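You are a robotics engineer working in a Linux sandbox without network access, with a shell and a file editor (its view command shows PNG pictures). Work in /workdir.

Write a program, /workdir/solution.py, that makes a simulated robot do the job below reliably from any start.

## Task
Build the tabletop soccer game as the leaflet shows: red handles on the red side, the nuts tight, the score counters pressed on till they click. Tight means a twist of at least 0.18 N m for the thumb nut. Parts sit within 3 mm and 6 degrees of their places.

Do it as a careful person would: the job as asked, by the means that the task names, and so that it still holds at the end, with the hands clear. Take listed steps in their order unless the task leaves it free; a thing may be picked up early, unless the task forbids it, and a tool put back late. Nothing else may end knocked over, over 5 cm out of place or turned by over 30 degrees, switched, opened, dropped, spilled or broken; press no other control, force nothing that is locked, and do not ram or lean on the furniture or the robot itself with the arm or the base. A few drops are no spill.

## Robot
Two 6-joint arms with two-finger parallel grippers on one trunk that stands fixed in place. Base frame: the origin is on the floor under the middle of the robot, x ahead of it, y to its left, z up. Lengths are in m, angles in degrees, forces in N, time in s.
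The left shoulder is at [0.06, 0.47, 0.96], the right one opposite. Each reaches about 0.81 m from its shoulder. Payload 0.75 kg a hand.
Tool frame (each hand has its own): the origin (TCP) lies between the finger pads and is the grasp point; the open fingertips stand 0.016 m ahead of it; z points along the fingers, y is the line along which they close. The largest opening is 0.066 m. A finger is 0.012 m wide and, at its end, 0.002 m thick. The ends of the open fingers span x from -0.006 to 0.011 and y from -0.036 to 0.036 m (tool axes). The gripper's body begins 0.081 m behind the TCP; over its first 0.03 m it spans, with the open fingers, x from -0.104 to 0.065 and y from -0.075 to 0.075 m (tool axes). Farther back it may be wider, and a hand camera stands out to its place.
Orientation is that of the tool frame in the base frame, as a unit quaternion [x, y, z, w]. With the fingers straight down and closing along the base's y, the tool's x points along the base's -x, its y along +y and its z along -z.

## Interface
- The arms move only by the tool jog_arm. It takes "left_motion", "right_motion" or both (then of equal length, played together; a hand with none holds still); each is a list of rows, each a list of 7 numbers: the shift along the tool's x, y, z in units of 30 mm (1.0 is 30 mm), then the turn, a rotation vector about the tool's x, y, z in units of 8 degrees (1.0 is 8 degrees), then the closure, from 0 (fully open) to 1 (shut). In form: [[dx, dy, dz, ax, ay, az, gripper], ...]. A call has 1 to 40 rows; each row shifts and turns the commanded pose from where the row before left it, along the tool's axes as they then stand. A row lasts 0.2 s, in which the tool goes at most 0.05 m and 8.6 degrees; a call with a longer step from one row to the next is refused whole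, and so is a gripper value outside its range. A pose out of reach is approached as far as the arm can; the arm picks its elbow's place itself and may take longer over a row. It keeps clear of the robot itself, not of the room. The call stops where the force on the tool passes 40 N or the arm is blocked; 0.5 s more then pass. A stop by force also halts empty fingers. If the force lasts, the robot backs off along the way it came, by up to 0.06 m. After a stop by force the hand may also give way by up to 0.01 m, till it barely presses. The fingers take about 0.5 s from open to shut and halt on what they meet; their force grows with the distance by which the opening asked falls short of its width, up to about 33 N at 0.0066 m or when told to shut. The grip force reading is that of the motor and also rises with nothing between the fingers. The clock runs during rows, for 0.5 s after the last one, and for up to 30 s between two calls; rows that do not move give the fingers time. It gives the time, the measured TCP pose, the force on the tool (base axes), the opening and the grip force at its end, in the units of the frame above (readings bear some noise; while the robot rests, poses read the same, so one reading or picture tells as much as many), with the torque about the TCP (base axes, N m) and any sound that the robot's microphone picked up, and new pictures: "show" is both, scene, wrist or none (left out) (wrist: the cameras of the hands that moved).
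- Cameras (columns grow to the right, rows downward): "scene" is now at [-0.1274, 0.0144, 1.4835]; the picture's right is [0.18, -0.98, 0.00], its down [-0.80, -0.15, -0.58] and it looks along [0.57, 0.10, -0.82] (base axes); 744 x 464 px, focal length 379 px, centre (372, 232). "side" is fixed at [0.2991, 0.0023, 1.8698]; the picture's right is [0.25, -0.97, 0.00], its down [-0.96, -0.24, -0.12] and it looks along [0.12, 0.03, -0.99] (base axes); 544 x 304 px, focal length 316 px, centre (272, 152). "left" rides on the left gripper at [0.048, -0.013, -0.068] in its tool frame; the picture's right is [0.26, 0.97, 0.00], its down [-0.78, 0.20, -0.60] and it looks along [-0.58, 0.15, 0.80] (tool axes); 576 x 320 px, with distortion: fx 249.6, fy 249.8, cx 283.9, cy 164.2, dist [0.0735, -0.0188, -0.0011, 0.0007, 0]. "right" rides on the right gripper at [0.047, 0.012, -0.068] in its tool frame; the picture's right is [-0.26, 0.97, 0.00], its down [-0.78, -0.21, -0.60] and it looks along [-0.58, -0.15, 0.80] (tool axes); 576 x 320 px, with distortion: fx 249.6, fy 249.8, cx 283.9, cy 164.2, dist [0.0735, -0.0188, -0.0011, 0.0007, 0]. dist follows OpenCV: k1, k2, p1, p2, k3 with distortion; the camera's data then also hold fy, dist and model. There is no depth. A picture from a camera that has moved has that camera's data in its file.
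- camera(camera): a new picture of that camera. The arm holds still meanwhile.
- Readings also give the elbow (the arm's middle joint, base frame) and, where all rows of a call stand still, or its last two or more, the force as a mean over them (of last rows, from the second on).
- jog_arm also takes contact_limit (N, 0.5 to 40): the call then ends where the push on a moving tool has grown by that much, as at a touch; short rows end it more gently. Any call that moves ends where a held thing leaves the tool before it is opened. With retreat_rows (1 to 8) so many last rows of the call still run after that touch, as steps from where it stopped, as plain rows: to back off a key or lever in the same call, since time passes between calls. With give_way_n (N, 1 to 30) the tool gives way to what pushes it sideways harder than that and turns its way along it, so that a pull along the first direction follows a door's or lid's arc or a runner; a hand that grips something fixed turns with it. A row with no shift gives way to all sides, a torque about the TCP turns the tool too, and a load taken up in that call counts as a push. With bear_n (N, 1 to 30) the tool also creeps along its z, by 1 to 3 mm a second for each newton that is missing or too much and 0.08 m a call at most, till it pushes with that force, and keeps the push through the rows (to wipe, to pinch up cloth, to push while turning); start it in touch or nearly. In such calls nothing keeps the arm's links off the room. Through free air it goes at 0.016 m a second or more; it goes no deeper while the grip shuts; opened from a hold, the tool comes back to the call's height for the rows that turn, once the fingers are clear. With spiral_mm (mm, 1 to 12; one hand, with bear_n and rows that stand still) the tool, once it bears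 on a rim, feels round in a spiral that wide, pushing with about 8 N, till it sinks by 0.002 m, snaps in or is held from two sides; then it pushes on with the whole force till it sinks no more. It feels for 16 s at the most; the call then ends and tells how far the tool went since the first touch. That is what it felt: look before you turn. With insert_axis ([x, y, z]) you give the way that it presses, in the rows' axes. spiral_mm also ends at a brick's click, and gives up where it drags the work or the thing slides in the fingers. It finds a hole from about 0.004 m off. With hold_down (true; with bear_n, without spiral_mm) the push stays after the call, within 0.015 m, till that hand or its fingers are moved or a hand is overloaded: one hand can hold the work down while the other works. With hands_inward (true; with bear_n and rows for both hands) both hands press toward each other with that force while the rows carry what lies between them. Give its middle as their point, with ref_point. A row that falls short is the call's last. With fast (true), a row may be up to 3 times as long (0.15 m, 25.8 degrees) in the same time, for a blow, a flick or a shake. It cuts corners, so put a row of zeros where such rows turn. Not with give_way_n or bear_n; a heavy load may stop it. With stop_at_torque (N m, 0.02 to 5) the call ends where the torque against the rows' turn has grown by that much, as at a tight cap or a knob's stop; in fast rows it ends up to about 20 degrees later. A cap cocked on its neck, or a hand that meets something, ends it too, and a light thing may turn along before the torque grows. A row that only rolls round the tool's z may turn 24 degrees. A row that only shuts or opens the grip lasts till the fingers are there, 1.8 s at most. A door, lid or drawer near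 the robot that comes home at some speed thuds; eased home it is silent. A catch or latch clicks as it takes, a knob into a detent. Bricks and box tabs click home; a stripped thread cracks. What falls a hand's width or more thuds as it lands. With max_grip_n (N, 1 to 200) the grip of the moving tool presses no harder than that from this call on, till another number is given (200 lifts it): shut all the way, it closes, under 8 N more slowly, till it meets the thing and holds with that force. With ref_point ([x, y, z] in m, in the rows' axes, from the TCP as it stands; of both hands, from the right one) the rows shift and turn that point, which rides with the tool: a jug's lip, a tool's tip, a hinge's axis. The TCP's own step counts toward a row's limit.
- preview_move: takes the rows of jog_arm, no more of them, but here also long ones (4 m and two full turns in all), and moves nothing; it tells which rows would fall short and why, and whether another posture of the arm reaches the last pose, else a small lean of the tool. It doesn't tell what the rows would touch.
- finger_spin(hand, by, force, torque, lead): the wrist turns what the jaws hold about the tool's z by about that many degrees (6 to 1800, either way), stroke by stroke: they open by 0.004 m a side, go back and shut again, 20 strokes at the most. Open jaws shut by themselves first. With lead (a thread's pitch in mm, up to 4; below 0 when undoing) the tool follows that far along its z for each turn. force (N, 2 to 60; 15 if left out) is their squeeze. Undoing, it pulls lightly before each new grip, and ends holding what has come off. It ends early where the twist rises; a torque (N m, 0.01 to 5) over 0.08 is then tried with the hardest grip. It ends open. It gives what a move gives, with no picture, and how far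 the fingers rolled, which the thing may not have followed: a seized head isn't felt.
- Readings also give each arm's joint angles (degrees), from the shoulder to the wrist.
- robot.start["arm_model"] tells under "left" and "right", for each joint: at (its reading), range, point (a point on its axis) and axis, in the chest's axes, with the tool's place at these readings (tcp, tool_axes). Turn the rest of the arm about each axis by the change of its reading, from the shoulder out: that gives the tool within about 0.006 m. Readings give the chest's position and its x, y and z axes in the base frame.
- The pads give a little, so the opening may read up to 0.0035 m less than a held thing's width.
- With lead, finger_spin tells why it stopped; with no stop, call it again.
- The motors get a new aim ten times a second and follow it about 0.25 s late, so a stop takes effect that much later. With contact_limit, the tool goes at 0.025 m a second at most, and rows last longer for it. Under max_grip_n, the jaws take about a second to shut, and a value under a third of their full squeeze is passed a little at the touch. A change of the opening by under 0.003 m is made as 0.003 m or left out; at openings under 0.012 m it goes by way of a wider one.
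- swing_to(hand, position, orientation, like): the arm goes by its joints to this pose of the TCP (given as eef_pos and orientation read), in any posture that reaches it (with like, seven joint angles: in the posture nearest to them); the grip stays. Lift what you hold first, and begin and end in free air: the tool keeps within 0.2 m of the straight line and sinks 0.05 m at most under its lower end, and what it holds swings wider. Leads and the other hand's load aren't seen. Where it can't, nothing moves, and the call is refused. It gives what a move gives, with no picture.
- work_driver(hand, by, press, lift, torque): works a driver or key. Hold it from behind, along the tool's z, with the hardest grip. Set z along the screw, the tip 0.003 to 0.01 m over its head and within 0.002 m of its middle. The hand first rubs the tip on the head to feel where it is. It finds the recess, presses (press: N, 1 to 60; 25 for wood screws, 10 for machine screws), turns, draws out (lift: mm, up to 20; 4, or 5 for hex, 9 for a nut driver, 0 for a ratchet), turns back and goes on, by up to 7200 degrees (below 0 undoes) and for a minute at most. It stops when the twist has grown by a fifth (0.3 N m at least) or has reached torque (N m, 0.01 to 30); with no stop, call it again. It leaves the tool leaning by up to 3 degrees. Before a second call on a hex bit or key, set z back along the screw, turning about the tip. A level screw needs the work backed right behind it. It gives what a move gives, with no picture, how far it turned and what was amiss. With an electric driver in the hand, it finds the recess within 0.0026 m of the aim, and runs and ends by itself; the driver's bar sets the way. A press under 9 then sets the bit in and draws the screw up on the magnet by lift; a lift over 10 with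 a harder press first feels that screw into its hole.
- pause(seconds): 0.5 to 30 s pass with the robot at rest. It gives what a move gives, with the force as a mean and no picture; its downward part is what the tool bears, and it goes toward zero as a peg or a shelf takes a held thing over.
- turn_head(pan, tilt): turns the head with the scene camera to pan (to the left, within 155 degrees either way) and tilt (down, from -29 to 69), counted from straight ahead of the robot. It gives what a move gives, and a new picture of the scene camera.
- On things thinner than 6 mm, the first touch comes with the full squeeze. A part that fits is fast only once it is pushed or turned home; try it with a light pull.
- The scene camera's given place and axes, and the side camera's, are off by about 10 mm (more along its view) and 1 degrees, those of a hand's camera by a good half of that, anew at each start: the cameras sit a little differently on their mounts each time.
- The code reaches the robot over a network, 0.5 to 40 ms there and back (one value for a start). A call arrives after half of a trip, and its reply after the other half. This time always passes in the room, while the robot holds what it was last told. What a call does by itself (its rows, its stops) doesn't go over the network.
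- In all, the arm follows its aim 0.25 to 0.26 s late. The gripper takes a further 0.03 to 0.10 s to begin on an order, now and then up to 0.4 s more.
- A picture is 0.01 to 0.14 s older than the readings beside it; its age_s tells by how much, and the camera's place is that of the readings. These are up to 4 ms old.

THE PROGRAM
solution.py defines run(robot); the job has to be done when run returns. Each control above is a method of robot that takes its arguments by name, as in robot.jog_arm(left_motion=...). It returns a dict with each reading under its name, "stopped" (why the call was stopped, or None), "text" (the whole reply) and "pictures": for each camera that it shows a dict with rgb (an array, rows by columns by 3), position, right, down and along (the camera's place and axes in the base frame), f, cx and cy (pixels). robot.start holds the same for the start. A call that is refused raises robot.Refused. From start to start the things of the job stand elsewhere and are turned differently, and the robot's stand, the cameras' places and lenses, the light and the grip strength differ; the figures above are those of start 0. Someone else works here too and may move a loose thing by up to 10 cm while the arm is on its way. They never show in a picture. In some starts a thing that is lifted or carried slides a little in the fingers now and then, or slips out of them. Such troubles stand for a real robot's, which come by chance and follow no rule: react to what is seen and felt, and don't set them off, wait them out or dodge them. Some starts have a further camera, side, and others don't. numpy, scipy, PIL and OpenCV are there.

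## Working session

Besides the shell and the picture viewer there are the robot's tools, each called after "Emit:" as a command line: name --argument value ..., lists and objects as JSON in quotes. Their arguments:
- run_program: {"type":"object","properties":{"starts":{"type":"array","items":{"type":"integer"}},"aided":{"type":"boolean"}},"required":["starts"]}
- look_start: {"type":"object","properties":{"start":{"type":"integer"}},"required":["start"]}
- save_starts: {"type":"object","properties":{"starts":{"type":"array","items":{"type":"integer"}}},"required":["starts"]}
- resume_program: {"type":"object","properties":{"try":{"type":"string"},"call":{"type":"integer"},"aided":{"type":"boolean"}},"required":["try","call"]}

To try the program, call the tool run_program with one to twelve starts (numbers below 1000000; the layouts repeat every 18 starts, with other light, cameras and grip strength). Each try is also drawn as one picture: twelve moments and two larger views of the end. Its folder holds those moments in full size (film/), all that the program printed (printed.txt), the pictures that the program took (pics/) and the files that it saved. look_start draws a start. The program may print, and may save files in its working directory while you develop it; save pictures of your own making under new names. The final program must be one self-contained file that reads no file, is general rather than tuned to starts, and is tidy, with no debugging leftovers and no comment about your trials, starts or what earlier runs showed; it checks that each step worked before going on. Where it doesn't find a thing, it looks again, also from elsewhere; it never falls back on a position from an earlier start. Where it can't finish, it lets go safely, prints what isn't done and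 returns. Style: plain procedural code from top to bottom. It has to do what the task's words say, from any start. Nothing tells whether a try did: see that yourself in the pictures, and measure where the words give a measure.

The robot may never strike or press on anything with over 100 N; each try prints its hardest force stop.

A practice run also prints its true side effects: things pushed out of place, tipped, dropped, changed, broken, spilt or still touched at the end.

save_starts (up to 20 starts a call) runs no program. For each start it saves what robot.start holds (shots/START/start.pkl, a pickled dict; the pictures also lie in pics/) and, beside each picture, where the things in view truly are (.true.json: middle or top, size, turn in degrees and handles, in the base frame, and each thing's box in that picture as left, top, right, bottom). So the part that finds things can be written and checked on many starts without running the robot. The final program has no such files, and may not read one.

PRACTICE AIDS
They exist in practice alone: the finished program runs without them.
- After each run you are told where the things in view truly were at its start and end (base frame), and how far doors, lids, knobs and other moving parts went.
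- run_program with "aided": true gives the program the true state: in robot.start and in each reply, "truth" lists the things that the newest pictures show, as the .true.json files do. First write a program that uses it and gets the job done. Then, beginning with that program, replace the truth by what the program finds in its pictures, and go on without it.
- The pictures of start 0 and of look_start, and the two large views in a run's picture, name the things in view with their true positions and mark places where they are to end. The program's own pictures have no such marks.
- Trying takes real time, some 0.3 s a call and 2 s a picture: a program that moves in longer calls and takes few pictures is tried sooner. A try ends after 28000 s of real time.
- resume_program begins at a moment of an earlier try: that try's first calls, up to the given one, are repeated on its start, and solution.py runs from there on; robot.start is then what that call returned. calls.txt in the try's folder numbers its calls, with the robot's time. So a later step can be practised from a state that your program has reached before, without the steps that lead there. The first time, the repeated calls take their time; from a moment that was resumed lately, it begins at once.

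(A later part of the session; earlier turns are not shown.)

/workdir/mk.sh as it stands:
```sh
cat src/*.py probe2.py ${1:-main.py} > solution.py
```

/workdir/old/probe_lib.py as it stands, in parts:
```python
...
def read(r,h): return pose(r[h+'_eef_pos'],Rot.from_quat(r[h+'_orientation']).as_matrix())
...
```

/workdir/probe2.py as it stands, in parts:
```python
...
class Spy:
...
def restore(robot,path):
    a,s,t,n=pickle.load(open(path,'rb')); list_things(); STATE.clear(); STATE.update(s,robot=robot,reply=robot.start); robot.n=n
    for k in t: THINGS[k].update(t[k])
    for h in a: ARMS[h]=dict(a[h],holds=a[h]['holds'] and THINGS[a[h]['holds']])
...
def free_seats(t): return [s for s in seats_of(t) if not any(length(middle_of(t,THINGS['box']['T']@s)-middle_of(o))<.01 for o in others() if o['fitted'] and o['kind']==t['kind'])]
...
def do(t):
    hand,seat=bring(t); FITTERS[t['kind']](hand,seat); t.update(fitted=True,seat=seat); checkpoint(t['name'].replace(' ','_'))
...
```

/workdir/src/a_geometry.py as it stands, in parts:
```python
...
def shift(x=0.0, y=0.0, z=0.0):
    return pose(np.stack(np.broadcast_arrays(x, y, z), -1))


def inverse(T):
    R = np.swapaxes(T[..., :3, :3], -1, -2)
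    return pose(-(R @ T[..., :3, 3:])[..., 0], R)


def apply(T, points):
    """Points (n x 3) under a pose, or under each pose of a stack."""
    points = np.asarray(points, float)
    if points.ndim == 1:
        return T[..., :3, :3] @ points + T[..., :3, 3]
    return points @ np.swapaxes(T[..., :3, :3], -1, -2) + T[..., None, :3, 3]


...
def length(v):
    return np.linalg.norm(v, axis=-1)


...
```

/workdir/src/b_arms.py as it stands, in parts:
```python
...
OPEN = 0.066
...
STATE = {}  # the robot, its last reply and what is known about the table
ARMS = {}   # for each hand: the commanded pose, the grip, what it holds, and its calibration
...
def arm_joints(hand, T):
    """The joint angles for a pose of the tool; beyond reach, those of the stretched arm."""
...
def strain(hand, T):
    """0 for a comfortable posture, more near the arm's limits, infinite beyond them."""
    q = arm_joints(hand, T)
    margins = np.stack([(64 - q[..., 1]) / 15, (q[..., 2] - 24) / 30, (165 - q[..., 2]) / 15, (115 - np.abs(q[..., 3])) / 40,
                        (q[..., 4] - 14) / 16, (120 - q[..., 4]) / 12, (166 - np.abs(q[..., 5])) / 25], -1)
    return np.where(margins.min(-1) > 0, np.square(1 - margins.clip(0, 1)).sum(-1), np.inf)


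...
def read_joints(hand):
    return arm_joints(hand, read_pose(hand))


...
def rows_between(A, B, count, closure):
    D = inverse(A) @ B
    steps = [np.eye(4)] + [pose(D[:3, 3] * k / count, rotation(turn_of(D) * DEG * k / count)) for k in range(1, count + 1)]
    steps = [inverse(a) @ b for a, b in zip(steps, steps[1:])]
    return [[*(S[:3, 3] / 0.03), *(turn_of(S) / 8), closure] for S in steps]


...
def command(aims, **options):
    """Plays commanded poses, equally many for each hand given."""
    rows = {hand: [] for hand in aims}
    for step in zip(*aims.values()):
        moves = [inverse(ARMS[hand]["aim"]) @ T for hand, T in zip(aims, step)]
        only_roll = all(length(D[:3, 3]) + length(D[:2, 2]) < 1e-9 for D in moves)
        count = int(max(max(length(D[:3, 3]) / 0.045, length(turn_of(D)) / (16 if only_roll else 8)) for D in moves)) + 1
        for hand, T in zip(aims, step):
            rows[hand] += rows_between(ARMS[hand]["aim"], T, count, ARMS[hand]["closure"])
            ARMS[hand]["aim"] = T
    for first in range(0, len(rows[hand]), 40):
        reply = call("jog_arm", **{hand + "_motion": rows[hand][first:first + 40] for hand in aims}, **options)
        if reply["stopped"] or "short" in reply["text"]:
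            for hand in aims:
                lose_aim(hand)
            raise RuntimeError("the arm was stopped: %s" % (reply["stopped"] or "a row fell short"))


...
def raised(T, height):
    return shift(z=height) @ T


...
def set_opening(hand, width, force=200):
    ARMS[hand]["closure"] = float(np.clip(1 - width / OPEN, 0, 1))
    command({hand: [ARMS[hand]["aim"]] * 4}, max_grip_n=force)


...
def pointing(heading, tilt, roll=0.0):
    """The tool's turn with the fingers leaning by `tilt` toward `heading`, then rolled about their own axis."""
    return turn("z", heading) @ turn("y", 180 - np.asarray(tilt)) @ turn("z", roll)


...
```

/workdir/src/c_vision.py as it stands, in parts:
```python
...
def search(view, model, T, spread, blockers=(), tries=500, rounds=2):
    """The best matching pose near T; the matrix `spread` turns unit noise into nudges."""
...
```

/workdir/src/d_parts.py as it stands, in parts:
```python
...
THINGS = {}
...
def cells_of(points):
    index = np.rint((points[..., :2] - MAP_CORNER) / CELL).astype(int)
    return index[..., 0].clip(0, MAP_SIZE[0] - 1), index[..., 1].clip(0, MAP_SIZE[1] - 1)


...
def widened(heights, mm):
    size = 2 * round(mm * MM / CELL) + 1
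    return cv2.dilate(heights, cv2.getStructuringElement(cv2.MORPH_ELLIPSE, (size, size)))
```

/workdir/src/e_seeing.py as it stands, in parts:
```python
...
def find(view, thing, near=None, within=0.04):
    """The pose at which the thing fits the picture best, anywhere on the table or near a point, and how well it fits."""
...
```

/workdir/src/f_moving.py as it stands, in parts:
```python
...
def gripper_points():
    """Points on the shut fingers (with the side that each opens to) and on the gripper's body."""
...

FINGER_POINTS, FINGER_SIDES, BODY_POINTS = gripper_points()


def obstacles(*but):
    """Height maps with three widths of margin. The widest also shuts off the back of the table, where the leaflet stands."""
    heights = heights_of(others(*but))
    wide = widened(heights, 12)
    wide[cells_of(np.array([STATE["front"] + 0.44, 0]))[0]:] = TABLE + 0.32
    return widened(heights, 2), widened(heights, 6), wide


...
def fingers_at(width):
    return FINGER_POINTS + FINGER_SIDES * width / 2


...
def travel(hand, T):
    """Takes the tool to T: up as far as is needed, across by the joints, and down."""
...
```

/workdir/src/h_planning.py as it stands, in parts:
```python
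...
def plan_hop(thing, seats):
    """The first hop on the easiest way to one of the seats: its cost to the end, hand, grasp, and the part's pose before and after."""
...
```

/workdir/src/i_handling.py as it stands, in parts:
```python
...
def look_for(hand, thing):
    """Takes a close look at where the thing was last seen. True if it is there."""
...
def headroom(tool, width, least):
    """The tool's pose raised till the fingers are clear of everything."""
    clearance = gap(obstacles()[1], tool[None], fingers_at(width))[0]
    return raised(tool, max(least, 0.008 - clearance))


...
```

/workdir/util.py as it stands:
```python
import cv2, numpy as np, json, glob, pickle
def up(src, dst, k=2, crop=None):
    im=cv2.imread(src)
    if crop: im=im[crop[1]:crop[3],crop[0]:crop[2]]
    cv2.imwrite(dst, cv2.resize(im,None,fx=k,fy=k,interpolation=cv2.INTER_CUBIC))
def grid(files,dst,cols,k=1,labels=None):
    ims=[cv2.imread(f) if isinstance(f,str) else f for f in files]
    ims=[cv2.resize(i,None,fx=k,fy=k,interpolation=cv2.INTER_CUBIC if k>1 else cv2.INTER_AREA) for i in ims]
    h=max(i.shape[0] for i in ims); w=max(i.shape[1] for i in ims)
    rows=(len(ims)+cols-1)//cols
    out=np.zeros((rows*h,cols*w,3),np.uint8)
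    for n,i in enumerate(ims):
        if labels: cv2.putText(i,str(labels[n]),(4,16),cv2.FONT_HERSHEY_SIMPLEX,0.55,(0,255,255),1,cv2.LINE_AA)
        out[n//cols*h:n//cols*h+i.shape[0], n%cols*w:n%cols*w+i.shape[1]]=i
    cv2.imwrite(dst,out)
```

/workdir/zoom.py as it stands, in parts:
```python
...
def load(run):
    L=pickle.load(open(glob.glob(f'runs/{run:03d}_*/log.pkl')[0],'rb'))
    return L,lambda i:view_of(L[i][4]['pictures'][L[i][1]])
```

```bash
cd /workdir; tail -60 runs/028_start14/printed.txt; tail -8 runs/028_start14/calls.txt | cut -c1-600; ls runs/028_start14 | head -50
```

```text
    feel 0.5/2 0.1/4 1.3/6 2.5/6 3.7/7 drift [-0.6 -0.7]
  in hand 0.55 0.86 [-0.   0.  -0.  -0.1 -0.3  0. ]
  box 0.7 0.89 [-0.5  0.2  0.1  0.  -0.1 -0. ]
  try [0. 0.] landed [-0.2 -1.5  6.9] under rim 2.1 [0.1 0.4 0.1]
    feel -0.7/1 0.0/2 0.6/1 0.9/2 0.7/8 drift [-0.5  0.7]
  in hand 0.55 0.89 [ 0.4 -0.   0.  -0.   2.   0. ]
  box 0.71 0.87 [ 0.  -0.2 -0.2 -0.  -0.   0. ]
  try [0. 0.] landed [-1.4  1.4  4.1] under rim 4.9 [-1.1 -1.4 -0.2]
  nut 0.76 0.76 [-0.49 -0.38  3.26] tool [ 0.64  0.33 21.06]
    stroke 3.8 0.0259 [2.8, 2.3, 4.4] 0.05 [ 0.55  0.35 18.88]
  nut 0.77 0.82 [-0.58 -0.89  2.58] tool [ 0.83  1.56 20.47]
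    stroke 3.7 0.0259 [-0.5, -1.9, 1.0] 0.06 [ 0.66  0.66 20.26]
  nut 0.77 0.82 [-0.5  -1.35  1.89] tool [-0.    0.8  21.22]
    stroke 5.2 0.0259 [-0.7, -3.2, 5.4] 0.05 [ 0.63 -0.35 19.77]
  nut 0.75 0.84 [-0.47 -1.42  1.17] tool [ 0.59 -0.09 20.8 ]
    stroke 3.6 0.0262 [2.5, 1.9, 5.0] 0.04 [ 0.54  0.59 19.56]
  nut 0.75 0.82 [-0.34 -1.63  0.33] tool [ 0.58  1.92 21.93]
== checkpoint tighten call 570 clock 1097.4 cpu 149
  tighten [0.06, 0.04, 0.04, 0.02, 0.03, 0.02, 0.07, 0.02, 0.04, 0.03, 0.04, 0.02]
    stroke 4.6 0.0262 [1.4, -0.3, 5.1] 0.02 [ 0.44 -0.74 19.17]
  nut 0.72 0.73 [-0.34 -2.65 -0.4 ] tool [ 1.03  0.6  20.41]
== checkpoint tighten call 593 clock 1126.8 cpu 149
  tighten [0.01, 0.01, 0.04, 0.03, 0.08, 0.02, 0.01, 0.0, 0.07, 0.0, 0.07, 0.07]
    stroke 6.8 0.0262 [0.2, 0.0, 1.0] 0.06 [ 0.68 -2.21 20.41]
  nut 0.74 0.77 [-0.31 -4.95 -1.22] tool [ 1.54  0.7  22.16]
== checkpoint tighten call 617 clock 1157.3 cpu 150
  tighten [0.05, 0.02, 0.06, 0.05, 0.03, 0.07, 0.04, 0.07, 0.05, 0.05, 0.02, 0.04]
    stroke 4.8 0.0264 [-0.6, 0.4, 2.8] 0.05 [ 1.04  0.24 18.79]
  nut 0.74 0.73 [-0.22 -5.03 -1.85] tool [ 1.65  0.26 19.55]
== checkpoint tighten call 641 clock 1188.4 cpu 150
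  tighten [0.19, 0.24, 0.25, 0.25, 0.29, 0.28, 0.34]
== checkpoint nut_1 call 652 clock 1199.8 cpu 151
look blue counter [(np.float32(0.58), np.float64(0.71)), (np.float32(0.57), np.float64(0.69))] [-1.5  3.  -1.   5.9 10.4  2.8] (309.0 -232.5 755.6 yaw -126.9 tilt 89.1)
plan blue counter right 4.6 39 50 (306.4 -239.4 749.0 yaw -30.6 tilt 0.0) False
Traceback (most recent call last):
  File "solution.py", line 1722, in run
    do(THINGS['blue counter'])
    ~~^^^^^^^^^^^^^^^^^^^^^^^^
  File "solution.py", line 1700, in do
    hand,seat=bring(t); FITTERS[t['kind']](hand,seat); t.update(fitted=True,seat=seat); checkpoint(t['name'].replace(' ','_'))
              ~~~~~^^^
  File "solution.py", line 1696, in bring
    assert pick(t,p)
           ~~~~^^^^^
  File "solution.py", line 1436, in pick
    travel(hand, headroom(hop["before"] @ grasp, OPEN, 0.025))
    ~~~~~~^^^^^^^^^^^^^^^^^^^^^^^^^^^^^^^^^^^^^^^^^^^^^^^^^^^^
  File "solution.py", line 1019, in travel
    follow({hand: np.vstack([joints_for(hand, line(here, A, 0.02)), across - arm["offsets"], joints_for(hand, line(B, T, 0.02))])})
    ~~~~~~^^^^^^^^^^^^^^^^^^^^^^^^^^^^^^^^^^^^^^^^^^^^^^^^^^^^^^^^^^^^^^^^^^^^^^^^^^^^^^^^^^^^^^^^^^^^^^^^^^^^^^^^^^^^^^^^^^^^^^^^^
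  File "solution.py", line 275, in follow
    command({hand: commands_for(hand, path, rest) for hand, path in paths.items()})
    ~~~~~~~^^^^^^^^^^^^^^^^^^^^^^^^^^^^^^^^^^^^^^^^^^^^^^^^^^^^^^^^^^^^^^^^^^^^^^^^
  File "solution.py", line 266, in command
    raise RuntimeError("the arm was stopped: %s" % (reply["stopped"] or "a row fell short"))
RuntimeError: the arm was stopped: a row fell short
650 1195.8 s jog_arm
651 1197.6 s jog_arm
652 1199.8 s jog_arm
653 1201.5 s jog_arm
654 1204.9 s jog_arm
655 1205.6 s jog_arm
656 1211.4 s jog_arm
657 1214.5 s jog_arm
calls.txt
ck_blue_goal.pkl
ck_blue_keeper_rod.pkl
ck_blue_striker_rod.pkl
ck_box.pkl
ck_cal.pkl
ck_nut_1.pkl
ck_rail_1.pkl
ck_rail_2.pkl
ck_red_goal.pkl
ck_red_keeper_rod.pkl
ck_red_striker_rod.pkl
ck_tighten.pkl
film
film.png
pics
printed.txt
solution.py
view_001_look_blue_goal.pkl
view_002_hover_blue_goal.pkl
view_003_sight_blue_goal.pkl
view_004_sight_blue_goal.pkl
view_005_sight_blue_goal.pkl
view_006_look_red_goal.pkl
view_007_hover_red_goal.pkl
view_008_rest_red_goal.pkl
view_009_look_red_goal.pkl
view_010_hover_red_goal.pkl
view_011_sight_red_goal.pkl
view_012_sight_red_goal.pkl
view_013_sight_red_goal.pkl
view_014_look_red_keeper_rod.pkl
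view_015_hover_red_keeper_rod.pkl
view_016_sight_red_keeper_rod.pkl
view_017_sight_red_keeper_rod.pkl
view_018_sight_red_keeper_rod.pkl
view_019_look_blue_keeper_rod.pkl
view_020_hover_blue_keeper_rod.pkl
view_021_sight_blue_keeper_rod.pkl
view_022_sight_blue_keeper_rod.pkl
view_023_sight_blue_keeper_rod.pkl
view_024_look_red_striker_rod.pkl
view_025_hover_red_striker_rod.pkl
view_026_sight_red_striker_rod.pkl
view_027_sight_red_striker_rod.pkl
view_028_sight_red_striker_rod.pkl
view_029_look_blue_striker_rod.pkl
view_030_hover_blue_striker_rod.pkl
view_031_sight_blue_striker_rod.pkl
view_032_sight_blue_striker_rod.pkl
```

View /workdir/start0/pics/000_scene.png

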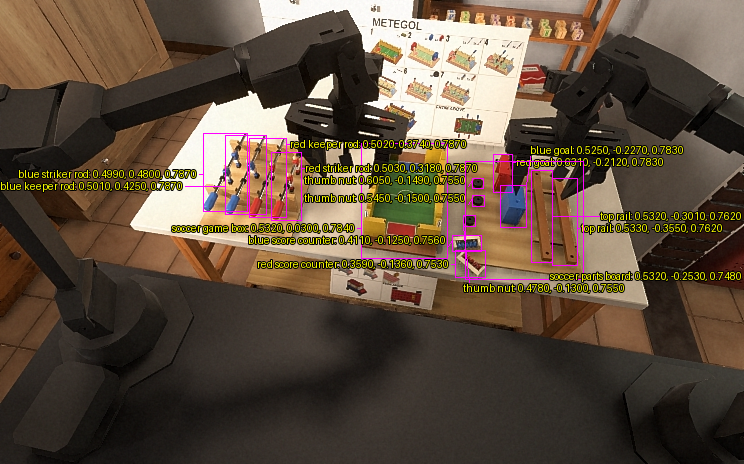

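```bash
cd /workdir; python - <<'E'
import re
s=open('src/b_arms.py').read()
s=s.replace('''        if reply["stopped"] or "short" in reply["text"]:
''','''        if reply["stopped"] or "short" in reply["text"]:
            print(reply["text"])  # DEV
''')
open('src/b_arms.py','w').write(s)
E
cat > m_x.py <<'E'
def run(robot):
    robot=Spy(robot); restore(robot,'/workdir/runs/028_start14/ck_nut_1.pkl')
    t=THINGS['blue counter']; hand='right'
    look_for(hand,t)
    p=plan_hop(t,free_seats(t)); hand=p['hand']
    T=headroom(p["before"] @ p['grasp'], OPEN, 0.025)
    print(read_joints(hand),arm_joints(hand,T),T[:3,3])
    set_opening(hand,OPEN)
    real=STATE['robot'].r.jog_arm
    def jog(**k):
        print(STATE['robot'].r.preview_move(right_motion=k['right_motion'])['text'])
        return real(**k)
    STATE['robot'].r.jog_arm=jog
    travel(hand,T)
E
sh mk.sh m_x.py
```

```text
(no output)
```

Emit:
resume_program --try "028_start14" --call 652

```text
start 14: the program crashed; ended at 1215 s after 6 calls; force stops 0; side effects: none; picture: runs/029_start14/film.png
truly, at the start (base frame, m): soccer game box middle [0.445, 0.08, 0.784], turned -90.0 degrees; red keeper rod middle [0.413, 0.375, 0.787], turned -99.0 degrees; blue striker rod middle [0.43, 0.48, 0.787], turned -99.0 degrees; red striker rod middle [0.404, 0.32, 0.787], turned -99.0 degrees; blue keeper rod middle [0.421, 0.426, 0.787], turned -99.0 degrees; red goal middle [0.533, -0.221, 0.783], turned -18.0 degrees; top rail middle [0.435, -0.298, 0.762], turned 0.0 degrees; blue goal middle [0.429, -0.226, 0.783], turned 99.0 degrees; top rail middle [0.435, -0.352, 0.762], turned 0.0 degrees; red score counter middle [0.351, -0.126, 0.756], turned 101.0 degrees; thumb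 nut middle [0.57, -0.147, 0.755], turned -90.0 degrees; thumb nut middle [0.51, -0.147, 0.755], turned -90.0 degrees; blue score counter middle [0.291, -0.231, 0.756], turned -7.0 degrees; thumb nut middle [0.61, -0.303, 0.749], turned -121.0 degrees; thumb nut middle [0.335, -0.195, 0.755], turned -98.0 degrees; soccer parts board middle [0.435, -0.25, 0.748], turned -90.0 degrees
truly, at the end (base frame, m): soccer game box middle [0.334, 0.079, 0.784], turned -90.0 degrees; red keeper rod middle [0.316, 0.177, 0.785], turned -91.0 degrees; blue striker rod middle [0.358, 0.11, 0.785], turned 90.0 degrees; red striker rod middle [0.315, 0.048, 0.785], turned -90.0 degrees; blue keeper rod middle [0.358, -0.018, 0.785], turned 90.0 degrees; red goal middle [0.335, 0.223, 0.785], turned -91.0 degrees; top rail middle [0.416, 0.078, 0.814], turned 90.0 degrees; blue goal middle [0.333, -0.064, 0.785], turned 90.0 degrees; top rail middle [0.254, 0.08, 0.814], turned 90.0 degrees; red score counter middle [0.351, -0.126, 0.756], turned 102.0 degrees; thumb nut middle [0.57, -0.147, 0.755], turned -90.0 degrees; thumb nut middle [0.51, -0.147, 0.755], turned -90.0 degrees; blue score counter middle [0.291, -0.231, 0.756], turned 14.0 degrees; thumb nut middle [0.61, -0.303, 0.749], turned -121.0 degrees; thumb nut middle [0.252, -0.045, 0.827], turned 67.0 degrees; soccer parts board middle [0.435, -0.25, 0.748], turned -90.0 degrees
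t64(0.68)), (np.float32(0.54), np.float64(0.68))] [-1.5  3.  -0.8  5.6 10.5  2.9] (308.9 -232.6 755.8 yaw -122.2 tilt 89.1)
[  45.24   10.49  122.28    2.18   48.53 -135.42] [ 68.39  20.39 136.55 -74.35  39.65 -39.69] [ 0.29 -0.23  0.79]
right hand would fall short: row 13, 14, 15, 16, 17, 18 (row 13: the arm would meet the robot's body; short by 0.004 m and 3.0 degrees; no clear posture reaches the last pose from here; it does with the tool turned by [2.0, 15.0, 0.0] degrees about the base axes)
clock: 1215.1
left_eef_pos: [0.3006, 0.501, 1.0533]
left_orientation: [-0.005, 1.0, 0.017, 0.011]
left_ft_force: [0.3, -0.4, 0.2]
left_wrist_torque: [-0.01, 0.04, 0.01]
left_opening: 0.0658
left_grasp_force: 0.1
left_joint angles: [-5.8, -22.9, 0.0, 114.2, -1.9, 87.4, -5.3]
left_elbow: [-0.0021, 0.464, 1.2589]
right_eef_pos: [0.2974, -0.2638, 0.8065]
right_orientation: [0.962, -0.075, 0.236, 0.118]
right_ft_force: [0.6, 1.8, 2.8]
right_wrist_torque: [-0.17, 0.0, -0.11]
right_opening: 0.0659
right_grasp_force: 0.0
right_joint angles: [59.9, 15.8, 0.0, 132.0, -47.6, 43.6, -72.8]
right_elbow: [0.1299, -0.3498, 1.232]
right hand out of reach, approached as far as the arm can: row 13 (row 13: the arm would meet the robot's body; short by 0.004 m and 3.0 degrees)
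right joints allow a turn about the tool's z of: [0.0, -100.0]
chest position: [0.0002, -0.0001, 0.96]
chest axes: [[1.0, 0.0, 0.0], [0.0, 1.0, 0.0], [0.0, 0.0, 1.0]]
head pan, tilt: [4.9, 49.9]
Traceback (most recent call last):
  File "solution.py", line 1723, in run
    travel(hand,T)
    ~~~~~~^^^^^^^^
  File "solution.py", line 1020, in travel
    follow({hand: np.vstack([joints_for(hand, line(here, A, 0.02)), across - arm["offsets"], joints_for(hand, line(B, T, 0.02))])})
    ~~~~~~^^^^^^^^^^^^^^^^^^^^^^^^^^^^^^^^^^^^^^^^^^^^^^^^^^^^^^^^^^^^^^^^^^^^^^^^^^^^^^^^^^^^^^^^^^^^^^^^^^^^^^^^^^^^^^^^^^^^^^^^^
  File "solution.py", line 276, in follow
    command({hand: commands_for(hand, path, rest) for hand, path in paths.items()})
    ~~~~~~~^^^^^^^^^^^^^^^^^^^^^^^^^^^^^^^^^^^^^^^^^^^^^^^^^^^^^^^^^^^^^^^^^^^^^^^^
  File "solution.py", line 267, in command
    raise RuntimeError("the arm was stopped: %s" % (reply["stopped"] or "a row fell short"))
RuntimeError: the arm was stopped: a row fell short
```

```bash
cd /workdir; cat > m_x.py <<'E'
def run(robot):
    robot=Spy(robot); restore(robot,'/workdir/runs/028_start14/ck_nut_1.pkl')
    hand='right'; A=ARMS[hand]['aim']; out=[]
    rng=np.random.default_rng(1)
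    while len(out)<150:
        T=shift(.36,rng.uniform(-.3,.0),rng.uniform(.75,.95))@pointing(rng.uniform(-90,90),rng.uniform(0,55),rng.uniform(0,360))
        if not np.isfinite(strain(hand,T)): continue
        B=raised(T,.1); B[0,3]=.4
        def rows(P,Q,n):
            D=inverse(P)@Q; return rows_between(P,Q,n,0)
        r=rows(A,B,5)+rows(B,T,1)+rows(T,shift(-.24)@T,30)
        txt=robot.r.preview_move(right_motion=r)['text'].split('\n')[0]
        out.append((T,txt))
    pickle.dump(out,open('body.pkl','wb'))
    for T,t in out[:10]: print(t[:30],t[t.find('('):][:90])
E
sh mk.sh m_x.py
```

```text
(no output)
```

Emit:
resume_program --try "028_start14" --call 652

```text
start 14: the program ran to its end; ended at 1202 s after 150 calls; force stops 0; side effects: none; picture: runs/030_start14/film.png
truly, at the start (base frame, m): soccer game box middle [0.445, 0.08, 0.784], turned -90.0 degrees; red keeper rod middle [0.413, 0.375, 0.787], turned -99.0 degrees; blue striker rod middle [0.43, 0.48, 0.787], turned -99.0 degrees; red striker rod middle [0.404, 0.32, 0.787], turned -99.0 degrees; blue keeper rod middle [0.421, 0.426, 0.787], turned -99.0 degrees; red goal middle [0.533, -0.221, 0.783], turned -18.0 degrees; top rail middle [0.435, -0.298, 0.762], turned 0.0 degrees; blue goal middle [0.429, -0.226, 0.783], turned 99.0 degrees; top rail middle [0.435, -0.352, 0.762], turned 0.0 degrees; red score counter middle [0.351, -0.126, 0.756], turned 101.0 degrees; thumb nut middle [0.57, -0.147, 0.755], turned -90.0 degrees; thumb nut middle [0.51, -0.147, 0.755], turned -90.0 degrees; blue score counter middle [0.291, -0.231, 0.756], turned -7.0 degrees; thumb nut middle [0.61, -0.303, 0.749], turned -121.0 degrees; thumb nut middle [0.335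, -0.195, 0.755], turned -98.0 degrees; soccer parts board middle [0.435, -0.25, 0.748], turned -90.0 degrees
truly, at the end (base frame, m): soccer game box middle [0.334, 0.079, 0.784], turned -90.0 degrees; red keeper rod middle [0.316, 0.177, 0.785], turned -91.0 degrees; blue striker rod middle [0.358, 0.11, 0.785], turned 90.0 degrees; red striker rod middle [0.315, 0.048, 0.785], turned -90.0 degrees; blue keeper rod middle [0.358, -0.018, 0.785], turned 90.0 degrees; red goal middle [0.335, 0.223, 0.785], turned -91.0 degrees; top rail middle [0.416, 0.078, 0.814], turned 90.0 degrees; blue goal middle [0.333, -0.064, 0.785], turned 90.0 degrees; top rail middle [0.254, 0.08, 0.814], turned 90.0 degrees; red score counter middle [0.351, -0.126, 0.756], turned 102.0 degrees; thumb nut middle [0.57, -0.147, 0.755], turned -90.0 degrees; thumb nut middle [0.51, -0.147, 0.755], turned -90.0 degrees; blue score counter middle [0.291, -0.231, 0.756], turned 14.0 degrees; thumb nut middle [0.61, -0.303, 0.749], turned -121.0 degrees; thumb nut middle [0.252, -0.045, 0.827], turned 67.0 degrees; soccer parts board middle [0.435, -0.25, 0.748], turned -90.0 degrees
every row is in reach h
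right hand would fall short: r (row 2: joint 6 at its end (1 is at the shoulder); short by 0.025 m and 14.0 degrees; anot
right hand would fall short: r (row 26: the arm would meet the robot's body; short by 0.006 m and 0.0 degrees; no clear p
right hand would fall short: r (row 2: joint 6 at its end (1 is at the shoulder); short by 0.019 m and 20.0 degrees; no c
right hand would fall short: r (row 2: joint 6 at its end (1 is at the shoulder); short by 0.023 m and 17.0 degrees; anot
right hand would fall short: r (row 2: joint 6 at its end (1 is at the shoulder); short by 0.016 m and 15.0 degrees; no c
every row is in reach h
right hand would fall short: r (row 27: the arm would meet the robot's body; short by 0.009 m and 0.0 degrees; no clear p
right hand would fall short: r (row 3: joint 6 at its end (1 is at the shoulder); short by 0.043 m and 10.0 degrees; no c
right hand would fall short: r (row 4: joint 6 at its end (1 is at the shoulder); short by 0.043 m and 5.0 degrees; no cl
```

```bash
cd /workdir; cat > t.py <<'E'
from dev import *
import re
out=pickle.load(open('runs/030_start14/body.pkl','rb'))
rows=[]
for T,t in out:
    m=re.search(r'\(row (\d+): ([^;]*); short by ([\d.]+) m and ([\d.]+)',t)
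    if m and 'body' in m[2] and int(m[1])>6:
        x=-(int(m[1])-6)*.008+float(m[3]); rows.append((shift(x)@T,1))
    elif 'every' in t: rows.append((shift(-.24)@T,0))
for T,k in sorted(rows,key=lambda r:(r[1],apply(r[0],[0,0,-.2])[2])):
    P=apply(T,BODY_POINTS); i=P[:,0].argmin()
    print(k,'tcp',T[:3,3],'wrist',(apply(T,[0,0,-.2])*1000).round(),'min',(P[i]*1000).round(),(BODY_POINTS[i]*1000).round(),arm_joints('right',T).round())
E
python t.py
```

```text
0 tcp [ 0.12 -0.16  0.88] wrist [-32. -99. 995.] min [ -95. -102.  990.] [ -45.    0. -245.] [104.  23. 113. -42.  84. -69.]
0 tcp [ 0.12 -0.3   0.88] wrist [  14. -178.  999.] min [ -48. -170. 1011.] [ -32.  -32. -245.] [  99.   12.  132.  -26.   84. -128.]
0 tcp [ 0.12 -0.08  0.87] wrist [  13.    4. 1017.] min [ -49.   13. 1028.] [ -32.  -32. -245.] [  96.   35.   87.  -29.   91. -128.]
0 tcp [ 0.12 -0.08  0.9 ] wrist [   0. -173. 1034.] min [ -63. -179. 1041.] [ -32.   32. -245.] [101.   7. 129. -72.  45.  31.]
0 tcp [ 0.12 -0.23  0.9 ] wrist [ -17. -223. 1041.] min [ -81. -224. 1043.] [ -32.  -32. -245.] [107.  -1. 138. -44.  68. -94.]
0 tcp [ 0.12 -0.23  0.87] wrist [  38. -242. 1052.] min [ -36. -220.  959.] [-104.   25. -145.] [ 96.  -8. 143. -33.  50. -38.]
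0 tcp [ 0.12 -0.14  0.87] wrist [  47. -171. 1054.] min [  -8. -159. 1083.] [   0.   45. -245.] [ 92.   3. 129. -33.  43.  50.]
0 tcp [ 0.12 -0.17  0.87] wrist [  43. -169. 1054.] min [ -13. -152. 1079.] [ -32.   32. -245.] [ 93.   4. 128. -29.  53.  -1.]
0 tcp [ 0.12 -0.29  0.91] wrist [  26. -184. 1058.] min [ -33. -162. 1066.] [   0.   45. -245.] [ 97.   1. 131. -24.  86.  25.]
0 tcp [ 0.12 -0.26  0.86] wrist [  95. -265. 1060.] min [  22. -258.  961.] [ -40.   75. -111.] [ 80. -13. 147. -10.  44. -29.]
0 tcp [ 0.12 -0.15  0.94] wrist [  51.   -4. 1063.] min [ -30.  -81. 1016.] [-104.   25. -145.] [ 91.  29.  87. -21. 112. -92.]
0 tcp [ 0.12 -0.06  0.91] wrist [  88. -174. 1067.] min [  -8. -124. 1015.] [-104.  -25. -145.] [ 85.   1. 128. -23.  15. -80.]
0 tcp [ 0.12 -0.25  0.88] wrist [  93. -209. 1070.] min [  19. -154.  993.] [-104.   25. -145.] [ 83.  -5. 135. -10.  60. -39.]
0 tcp [ 0.12 -0.21  0.89] wrist [  84. -132. 1073.] min [ -11. -156. 1003.] [-104.   25. -145.] [ 86.   7. 119. -12.  78. -74.]
0 tcp [ 0.12 -0.21  0.95] wrist [ -34. -215. 1073.] min [ -98. -210. 1068.] [   0.   45. -245.] [110.  -4. 133. -50.  77.  52.]
0 tcp [ 0.12 -0.19  0.89] wrist [  80. -132. 1074.] min [  16. -148.  970.] [ -40.   75. -111.] [ 87.   7. 119. -13.  70. -18.]
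0 tcp [ 0.12 -0.16  0.89] wrist [  89. -228. 1074.] min [  -8. -212. 1005.] [-104.   25. -145.] [ 83.  -9. 139. -13.  30. -76.]
0 tcp [ 0.12 -0.2   0.89] wrist [  78. -148. 1077.] min [ -15. -173. 1004.] [-104.   25. -145.] [ 87.   4. 122. -14.  69. -77.]
0 tcp [ 0.12 -0.25  0.93] wrist [  57. -133. 1083.] min [ -25. -204. 1030.] [-104.   25. -145.] [ 91.   6. 119. -18.  94. -90.]
0 tcp [ 0.12 -0.26  0.95] wrist [  44. -383. 1085.] min [ -15. -399. 1104.] [   0.   45. -245.] [100. -49. 162. -47.  41.  48.]
0 tcp [ 0.12 -0.21  0.95] wrist [  13. -110. 1087.] min [ -49. -101. 1098.] [   0.   45. -245.] [ 97.   9. 113. -28.  96.   5.]
0 tcp [ 0.12 -0.05  0.94] wrist [  -7.  -27. 1090.] min [ -70.  -36. 1098.] [ -45.    0. -245.] [ 99.  23.  91. -38.  83. -86.]
0 tcp [ 0.12 -0.02  0.93] wrist [  26.  -95. 1090.] min [ -37.  -20. 1019.] [-104.   25. -145.] [ 95.  11. 109. -44.  46. -17.]
0 tcp [ 0.12 -0.28  0.94] wrist [ -14. -294. 1090.] min [ -78. -294. 1093.] [ -45.    0. -245.] [113. -22. 147. -43.  74. -45.]
0 tcp [ 0.12 -0.17  0.89] wrist [ 106. -188. 1093.] min [  28. -190.  998.] [  40.   75. -111.] [ 81.  -4. 129.  -4.  50.  15.]
0 tcp [ 0.12 -0.29  0.9 ] wrist [  77. -243. 1094.] min [  16. -246.  987.] [ -40.   75. -111.] [ 86. -15. 140. -14.  68. -12.]
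0 tcp [ 0.12 -0.19  0.93] wrist [  58. -109. 1098.] min [   4.  -82. 1118.] [  32.   32. -245.] [ 90.   8. 112. -18.  86.  69.]
0 tcp [ 0.12 -0.09  0.94] wrist [  35. -178. 1098.] min [ -36. -110. 1029.] [-104.   25. -145.] [ 95.  -3. 127. -48.  39. -18.]
0 tcp [ 0.12 -0.18  0.94] wrist [   6. -230. 1102.] min [ -54. -249. 1110.] [ -45.    0. -245.] [103. -12. 135. -45.  59. -67.]
0 tcp [ 0.12 -0.28  0.92] wrist [  85. -220. 1102.] min [  -9. -226. 1028.] [-104.  -25. -145.] [ 84. -11. 134. -12.  74. -96.]
0 tcp [ 0.12 -0.26  0.91] wrist [  81. -273. 1107.] min [   9. -203. 1041.] [-104.   25. -145.] [ 84. -23. 143. -13.  55. -38.]
0 tcp [ 0.12 -0.16  0.92] wrist [  87.  -87. 1108.] min [  22. -100. 1004.] [ -40.   75. -111.] [ 86.  11. 106. -11.  84. -13.]
0 tcp [ 0.12 -0.08  0.92] wrist [  91. -141. 1108.] min [  -7. -127. 1039.] [-104.   25. -145.] [ 85.   2. 118. -10.  41. -79.]
0 tcp [ 0.12 -0.11  0.91] wrist [ 114. -141. 1112.] min [  18.  -88. 1061.] [-104.   25. -145.] [ 81.   2. 117.  -1.  52. -61.]
0 tcp [ 0.12 -0.11  0.92] wrist [  73. -122. 1114.] min [  13. -133. 1007.] [  40.   75. -111.] [ 88.   4. 113. -16.  58.  21.]
0 tcp [ 0.12 -0.28  0.94] wrist [ 106. -366. 1115.] min [  28. -325. 1030.] [  40.   75. -111.] [ 66. -45. 154.  10.  45.  -1.]
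0 tcp [ 0.12 -0.2   0.94] wrist [  76. -259. 1123.] min [  15. -211. 1028.] [ -40.   75. -111.] [ 86. -22. 139. -16.  46.  -8.]
0 tcp [ 0.12 -0.13  0.92] wrist [ 108. -115. 1123.] min [   5. -115. 1062.] [-104.   25. -145.] [ 82.   5. 110.  -4.  69. -80.]
0 tcp [ 0.12 -0.16  0.93] wrist [ 117. -159. 1127.] min [  46. -114. 1036.] [  40.   75. -111.] [ 80.  -2. 119.  -1.  64.  51.]
0 tcp [ 0.12 -0.22  0.93] wrist [ 119. -225. 1128.] min [  35. -234. 1039.] [  40.   75. -111.] [ 77. -14. 131.  -0.  61.   7.]
0 tcp [ 0.12 -0.02  0.94] wrist [  73.  -39. 1135.] min [   1.   31. 1069.] [-104.   25. -145.] [ 88.  17.  91. -15.  65. -36.]
0 tcp [ 0.12 -0.06  0.95] wrist [  64.  -58. 1142.] min [ -17.  -24. 1060.] [-104.   25. -145.] [ 89.  13.  95. -17.  73. -52.]
0 tcp [ 0.12 -0.25  0.94] wrist [ 112. -280. 1143.] min [  37. -300. 1047.] [  40.   75. -111.] [ 75. -27. 139.  -0.  60.  -9.]
1 tcp [ 0.34 -0.15  0.75] wrist [ 182. -146.  872.] min [ 120. -134.  864.] [  -0.  -45. -245.] [  69.   40.  119.  -93.   49. -104.]
1 tcp [ 0.26 -0.25  0.75] wrist [224. -94. 875.] min [ 159. -159.  793.] [  40.   75. -111.] [ 66.  45. 104. -28.  80.  35.]
1 tcp [ 0.27 -0.28  0.76] wrist [ 233. -140.  903.] min [ 174. -189.  807.] [ -40.   75. -111.] [ 62.  37. 114. -32.  69. -15.]
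1 tcp [ 0.29 -0.22  0.76] wrist [ 192. -131.  913.] min [ 132. -129.  933.] [  32.   32. -245.] [ 69.  34. 117. -47.  58.  39.]
1 tcp [ 0.28 -0.12  0.76] wrist [216. -16. 916.] min [159.  -3. 941.] [   0.   45. -245.] [ 71.  47.  86. -30.  74. -12.]
1 tcp [ 0.29 -0.19  0.77] wrist [ 155. -199.  917.] min [  91. -199.  919.] [  32.   32. -245.] [ 71.  27. 134. -92.  40. 113.]
1 tcp [ 0.34 -0.07  0.8 ] wrist [215.  28. 920.] min [152.  33. 924.] [ -45.    0. -245.] [  73.   53.   72.  -49.   83. -101.]
1 tcp [ 0.34 -0.26  0.79] wrist [ 197. -212.  926.] min [ 134. -201.  923.] [ -32.  -32. -245.] [ 62.  25. 133. -79.  49. -88.]
1 tcp [ 0.26 -0.04  0.78] wrist [193.  50. 943.] min [114. -13. 878.] [-104.  -25. -145.] [  76.   53.   67.  -27.   85. -127.]
1 tcp [ 0.27 -0.07  0.75] wrist [242. -15. 945.] min [172. -25. 844.] [ -40.   75. -111.] [ 68.  45.  83. -15.  64. -32.]
1 tcp [ 0.3  -0.06  0.8 ] wrist [ 172. -112.  948.] min [ 110. -101.  960.] [   0.   45. -245.] [ 73.  29. 115. -84.  32.  83.]
1 tcp [ 0.29 -0.08  0.83] wrist [162.  15. 949.] min [ 99.  27. 949.] [ -32.  -32. -245.] [  78.   45.   82.  -46.   86. -131.]
1 tcp [ 0.27 -0.18  0.75] wrist [ 262. -144.  950.] min [ 173. -102.  880.] [-104.   25. -145.] [ 58.  30. 113. -12.  46. -68.]
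1 tcp [ 0.28 -0.17  0.77] wrist [ 214. -203.  958.] min [ 157. -120.  892.] [-104.   25. -145.] [ 60.  21. 130. -46.  17. -20.]
1 tcp [ 0.26 -0.22  0.81] wrist [220. -96. 959.] min [ 156. -148.  867.] [  40.   75. -111.] [ 67.  32. 107. -26.  76.  28.]
1 tcp [ 0.34 -0.26  0.83] wrist [ 211. -188.  961.] min [ 148. -179.  962.] [ -45.    0. -245.] [ 62.  21. 128. -65.  55. -68.]
1 tcp [ 0.22 -0.19  0.77] wrist [ 193. -146.  965.] min [  96. -160.  894.] [-104.  -25. -145.] [  68.   24.  121.  -19.   45. -111.]
1 tcp [ 0.28 -0.1   0.78] wrist [202. -86. 965.] min [144. -73. 987.] [ -32.   32. -245.] [ 70.  31. 106. -35.  44. -26.]
1 tcp [ 0.21 -0.2   0.86] wrist [116. -64. 974.] min [  50. -152.  926.] [-104.  -25. -145.] [  82.   30.  106.  -34.   90. -121.]
1 tcp [ 0.29 -0.    0.81] wrist [177.  11. 975.] min [116.  -1. 989.] [   0.   45. -245.] [ 76.  42.  82. -41.  58.  -9.]
1 tcp [ 0.28 -0.22  0.83] wrist [ 141. -205.  978.] min [  78. -195.  979.] [ -32.   32. -245.] [ 73.  13. 137. -71.  46.   9.]
1 tcp [ 0.21 -0.25  0.82] wrist [ 176. -138.  982.] min [  83. -152.  907.] [-104.   25. -145.] [ 71.  21. 120. -20.  70. -69.]
1 tcp [ 0.24 -0.08  0.79] wrist [198. -65. 983.] min [141. -38. 877.] [  40.   75. -111.] [ 71.  31. 101. -17.  49.  45.]
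1 tcp [ 0.22 -0.26  0.83] wrist [ 103. -232.  986.] min [  41. -229.  996.] [ -45.    0. -245.] [ 80.   8. 144. -55.  47. -57.]
1 tcp [ 0.22 -0.26  0.82] wrist [ 188. -160.  990.] min [  92. -193.  926.] [-104.  -25. -145.] [  67.   18.  124.  -22.   66. -112.]
1 tcp [ 0.21 -0.01  0.83] wrist [126. -95. 992.] min [ 55. -80. 896.] [-104.  -25. -145.] [ 80.  24. 113. -57.  23. -75.]
1 tcp [ 0.22 -0.23  0.79] wrist [ 202. -214.  992.] min [ 102. -205.  926.] [-104.   25. -145.] [ 61.  13. 133. -12.  35. -89.]
1 tcp [ 0.21 -0.06  0.79] wrist [192. -56. 993.] min [ 92. -71. 928.] [-104.   25. -145.] [ 72.  31.  99.  -7.  48. -98.]
1 tcp [ 0.25 -0.1   0.84] wrist [125. -63. 994.] min [  62.  -65. 1003.] [ -32.  -32. -245.] [  81.   28.  105.  -45.   61. -125.]
1 tcp [ 0.24 -0.1   0.8 ] wrist [ 211. -132.  995.] min [ 140. -105.  899.] [ -40.   75. -111.] [ 66.  22. 116.  -7.  32. -38.]
1 tcp [ 0.22 -0.1   0.84] wrist [ 179. -208. 1001.] min [ 100. -125.  964.] [-104.   25. -145.] [ 66.  10. 134.  19.   1. -88.]
1 tcp [ 0.21 -0.07  0.86] wrist [  88.   -4. 1003.] min [  26.   10. 1008.] [ -32.  -32. -245.] [  87.   35.   90.  -38.   81. -119.]
1 tcp [ 0.23 -0.19  0.82] wrist [ 182. -227. 1006.] min [  95. -183.  936.] [-104.   25. -145.] [ 63.   7. 137. -21.  21. -68.]
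1 tcp [ 0.21 -0.27  0.84] wrist [ 181. -173. 1012.] min [ 113. -222.  923.] [  40.   75. -111.] [ 68.  13. 126. -21.  66.  16.]
1 tcp [ 0.21 -0.01  0.82] wrist [ 191.    8. 1022.] min [ 90.  19. 959.] [-104.   25. -145.] [ 75.  37.  80.  -6.  65. -81.]
1 tcp [ 0.18 -0.29  0.88] wrist [ 142. -431. 1025.] min [  75. -362.  949.] [ -40.   75. -111.] [  26.  -33.  170.   75.   34. -153.]
1 tcp [ 0.22 -0.    0.83] wrist [ 189.   -4. 1025.] min [120.  -7. 923.] [  40.   75. -111.] [ 75.  35.  84. -11.  59.  16.]
1 tcp [ 0.21 -0.21  0.83] wrist [ 208. -245. 1025.] min [ 132. -259.  929.] [  40.   75. -111.] [ 57.   3. 137.   9.  30. -34.]
1 tcp [ 0.19 -0.02  0.83] wrist [ 186.   11. 1030.] min [ 81. -10. 976.] [-104.   25. -145.] [ 75.  37.  79.  -4.  73. -96.]
1 tcp [ 0.21 -0.03  0.83] wrist [ 203.  -30. 1034.] min [104. -68. 978.] [-104.  -25. -145.] [  72.   31.   90.   -1.   60. -141.]
1 tcp [ 0.19 -0.22  0.86] wrist [  96. -233. 1038.] min [  35. -270.  941.] [-104.  -25. -145.] [  81.   -4.  142.  -43.   40. -103.]
1 tcp [ 0.21 -0.14  0.85] wrist [ 168. -149. 1042.] min [ 110. -182.  938.] [  40.   75. -111.] [ 71.  11. 121. -15.  44.  -5.]
1 tcp [ 0.2  -0.28  0.85] wrist [ 186. -257. 1046.] min [ 109. -278.  952.] [ -40.   75. -111.] [ 59.  -4. 140.  -9.  47. -60.]
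1 tcp [ 0.2  -0.12  0.85] wrist [ 202. -104. 1049.] min [ 126. -150.  964.] [  40.   75. -111.] [ 69.  18. 108.  -3.  59. -18.]
1 tcp [ 0.2  -0.15  0.85] wrist [ 181. -167. 1050.] min [ 106. -147.  955.] [ -40.   75. -111.] [ 68.   8. 123.  -5.  41. -39.]
```

```bash
cd /workdir; cat >> t.py <<'E'
print()
hit=np.array([T for T,k in rows if k]); free=np.array([T for T,k in rows if not k])
def dist(T,P,X0,Z0,Z1):
    Q=apply(T,P); d=np.stack([Q[...,0]-X0,np.maximum(Q[...,2]-Z0,Z1-Q[...,2])],-1)
    return (length(np.maximum(d,0))+np.minimum(d.max(-1),0)).min(-1)
P=np.vstack([BODY_POINTS,fingers_at(OPEN)])
best=[]
for X0 in np.arange(.1,.24,.004):
  for Z0 in np.arange(.8,.96,.004):
   for Z1 in (.6,):
    d=dist(hit,P,X0,Z0,Z1); best.append((d.std(),X0,Z0,Z1,d.mean(),d.max(),d.min(),dist(free,P,X0,Z0,Z1).min()))
for b in sorted(best)[:6]: print((np.array(b)*1000).round(1))
b=sorted(best)[0]; print((dist(hit,P,*b[1:4])*1000).round())
E
python t.py | tail -9
```

```text
[  5.8 176.  840.  600.   -4.6  13.2 -18.6  -4.9]
[  5.8 180.  844.  600.   -8.6   9.2 -22.6  -8.9]
[  5.8 184.  848.  600.  -12.6   5.2 -26.6 -12.9]
[  5.8 188.  852.  600.  -16.6   1.2 -30.6 -16.9]
[  5.8 192.  856.  600.  -20.6  -2.8 -34.6 -20.9]
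[  5.8 196.  860.  600.  -24.6  -6.8 -38.6 -24.9]
[ -6.  -6.  13.  -5.  -3.  -2.  -8. -15. -12. -13.  -5.  -7.  -6.   1.  -2.  -4.  -1.   0.   8. -17.  -2.  -5.  -3.  -7.  -6.  -7. -11.  -1.   1.  -2.  -2.  -4.  -5.  -6.   2. -19.  -1.  -6.  -6.
   1. -15.  -1.  -1.  -5.  -6.]
```

```bash
cd /workdir; cat >> t.py <<'E'
print()
def g(T,X0,Z0):
    Q=apply(T,BODY_POINTS); return np.where(Q[...,0]<X0,Q[...,2]-Z0,1).min(-1)
for X0 in (.18,.19,.2,.21):
  for Z0 in (.85,.86,.87,.88):
    # how far each contact pose has to go in +x to be clear
    need=np.array([np.argmax([g(shift(s/1000)@T,X0,Z0)>0 for s in range(-30,100)])-30 for T in hit])
    print(X0,Z0,np.percentile(need,[0,5,25,50,75,100]))
E
python t.py | tail -16
```

```text
0.18 0.85 [-30. -30. -30.   7.  21.  95.]
0.18 0.86 [-30. -30. -30.   8.  23.  88.]
0.18 0.87 [-30. -30. -30.  19.  40.  88.]
0.18 0.88 [-30. -30.   4.  19.  52.  88.]
0.19 0.85 [-30. -30. -30.  16.  30.  86.]
0.19 0.86 [-30. -30. -30.  18.  33.  98.]
0.19 0.87 [-30. -30. -30.  29.  50.  98.]
0.19 0.88 [-30. -30.  14.  29.  62.  98.]
0.2 0.85 [-30. -30. -30.  26.  40.  96.]
0.2 0.86 [-30. -30. -30.  27.  42.  94.]
0.2 0.87 [-30. -30. -30.  31.  46.  92.]
0.2 0.88 [-30. -30. -30.  35.  57.  99.]
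0.21 0.85 [-30. -30. -30.  34.  49.  97.]
0.21 0.86 [-30. -30. -30.  36.  50.  97.]
0.21 0.87 [-30. -30. -30.  38.  55.  90.]
0.21 0.88 [-30. -30. -30.  37.  54.  98.]
```

```bash
cd /workdir; sed -i 's/Q=apply(T,BODY_POINTS); return np.where/Q=apply(T,P); return np.where/' t.py; python t.py | tail -16
```

```text
0.18 0.85 [-30.    4.2  11.   19.   23.   95. ]
0.18 0.86 [-30.   6.  16.  22.  32.  88.]
0.18 0.87 [-30.   6.  18.  28.  42.  88.]
0.18 0.88 [-30.  -22.8  18.   37.   57.   88. ]
0.19 0.85 [-30.  -21.2  20.   29.   33.   86. ]
0.19 0.86 [-30.  16.  26.  32.  42.  98.]
0.19 0.87 [-30.  16.  28.  38.  52.  98.]
0.19 0.88 [-30.  -20.8  28.   47.   67.   98. ]
0.2 0.85 [-30.  -19.2  30.   39.   43.   96. ]
0.2 0.86 [-30. -30.  33.  41.  50.  94.]
0.2 0.87 [-30. -30.  31.  42.  56.  92.]
0.2 0.88 [-30. -30.  31.  45.  64.  99.]
0.21 0.85 [-30. -30.  38.  48.  52.  97.]
0.21 0.86 [-30. -30.  42.  50.  58.  97.]
0.21 0.87 [-30. -30.  38.  52.  65.  90.]
0.21 0.88 [-30. -30.  36.  52.  71.  98.]
```

```bash
cd /workdir; python - <<'E'
s=open('src/f_moving.py').read()
s=s.replace('''    """Height maps with three widths of margin. The widest also shuts off the back of the table, where the leaflet stands."""''','''    """Height maps with three widths of margin. The widest also holds the robot's own deck and the leaflet at the back."""''')
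s=s.replace('''    return widened(heights, 2), widened(heights, 6), wide''','''    wide[:cells_of(DECK_EDGE)[0]] = DECK_EDGE[2]
    return widened(heights, 2), widened(heights, 6), wide''')
s=s.replace('''FINGER_POINTS, FINGER_SIDES, BODY_POINTS = gripper_points()
''','''FINGER_POINTS, FINGER_SIDES, BODY_POINTS = gripper_points()
DECK_EDGE = np.array([0.182, 0, 0.865])
''')
open('src/f_moving.py','w').write(s)
E
cat > m_x.py <<'E'
def run(robot):
    robot=Spy(robot); restore(robot,'/workdir/runs/028_start14/ck_nut_1.pkl')
    do(THINGS['blue counter'])
    do(THINGS['red counter'])
E
sh mk.sh m_x.py
```

```text
(no output)
```

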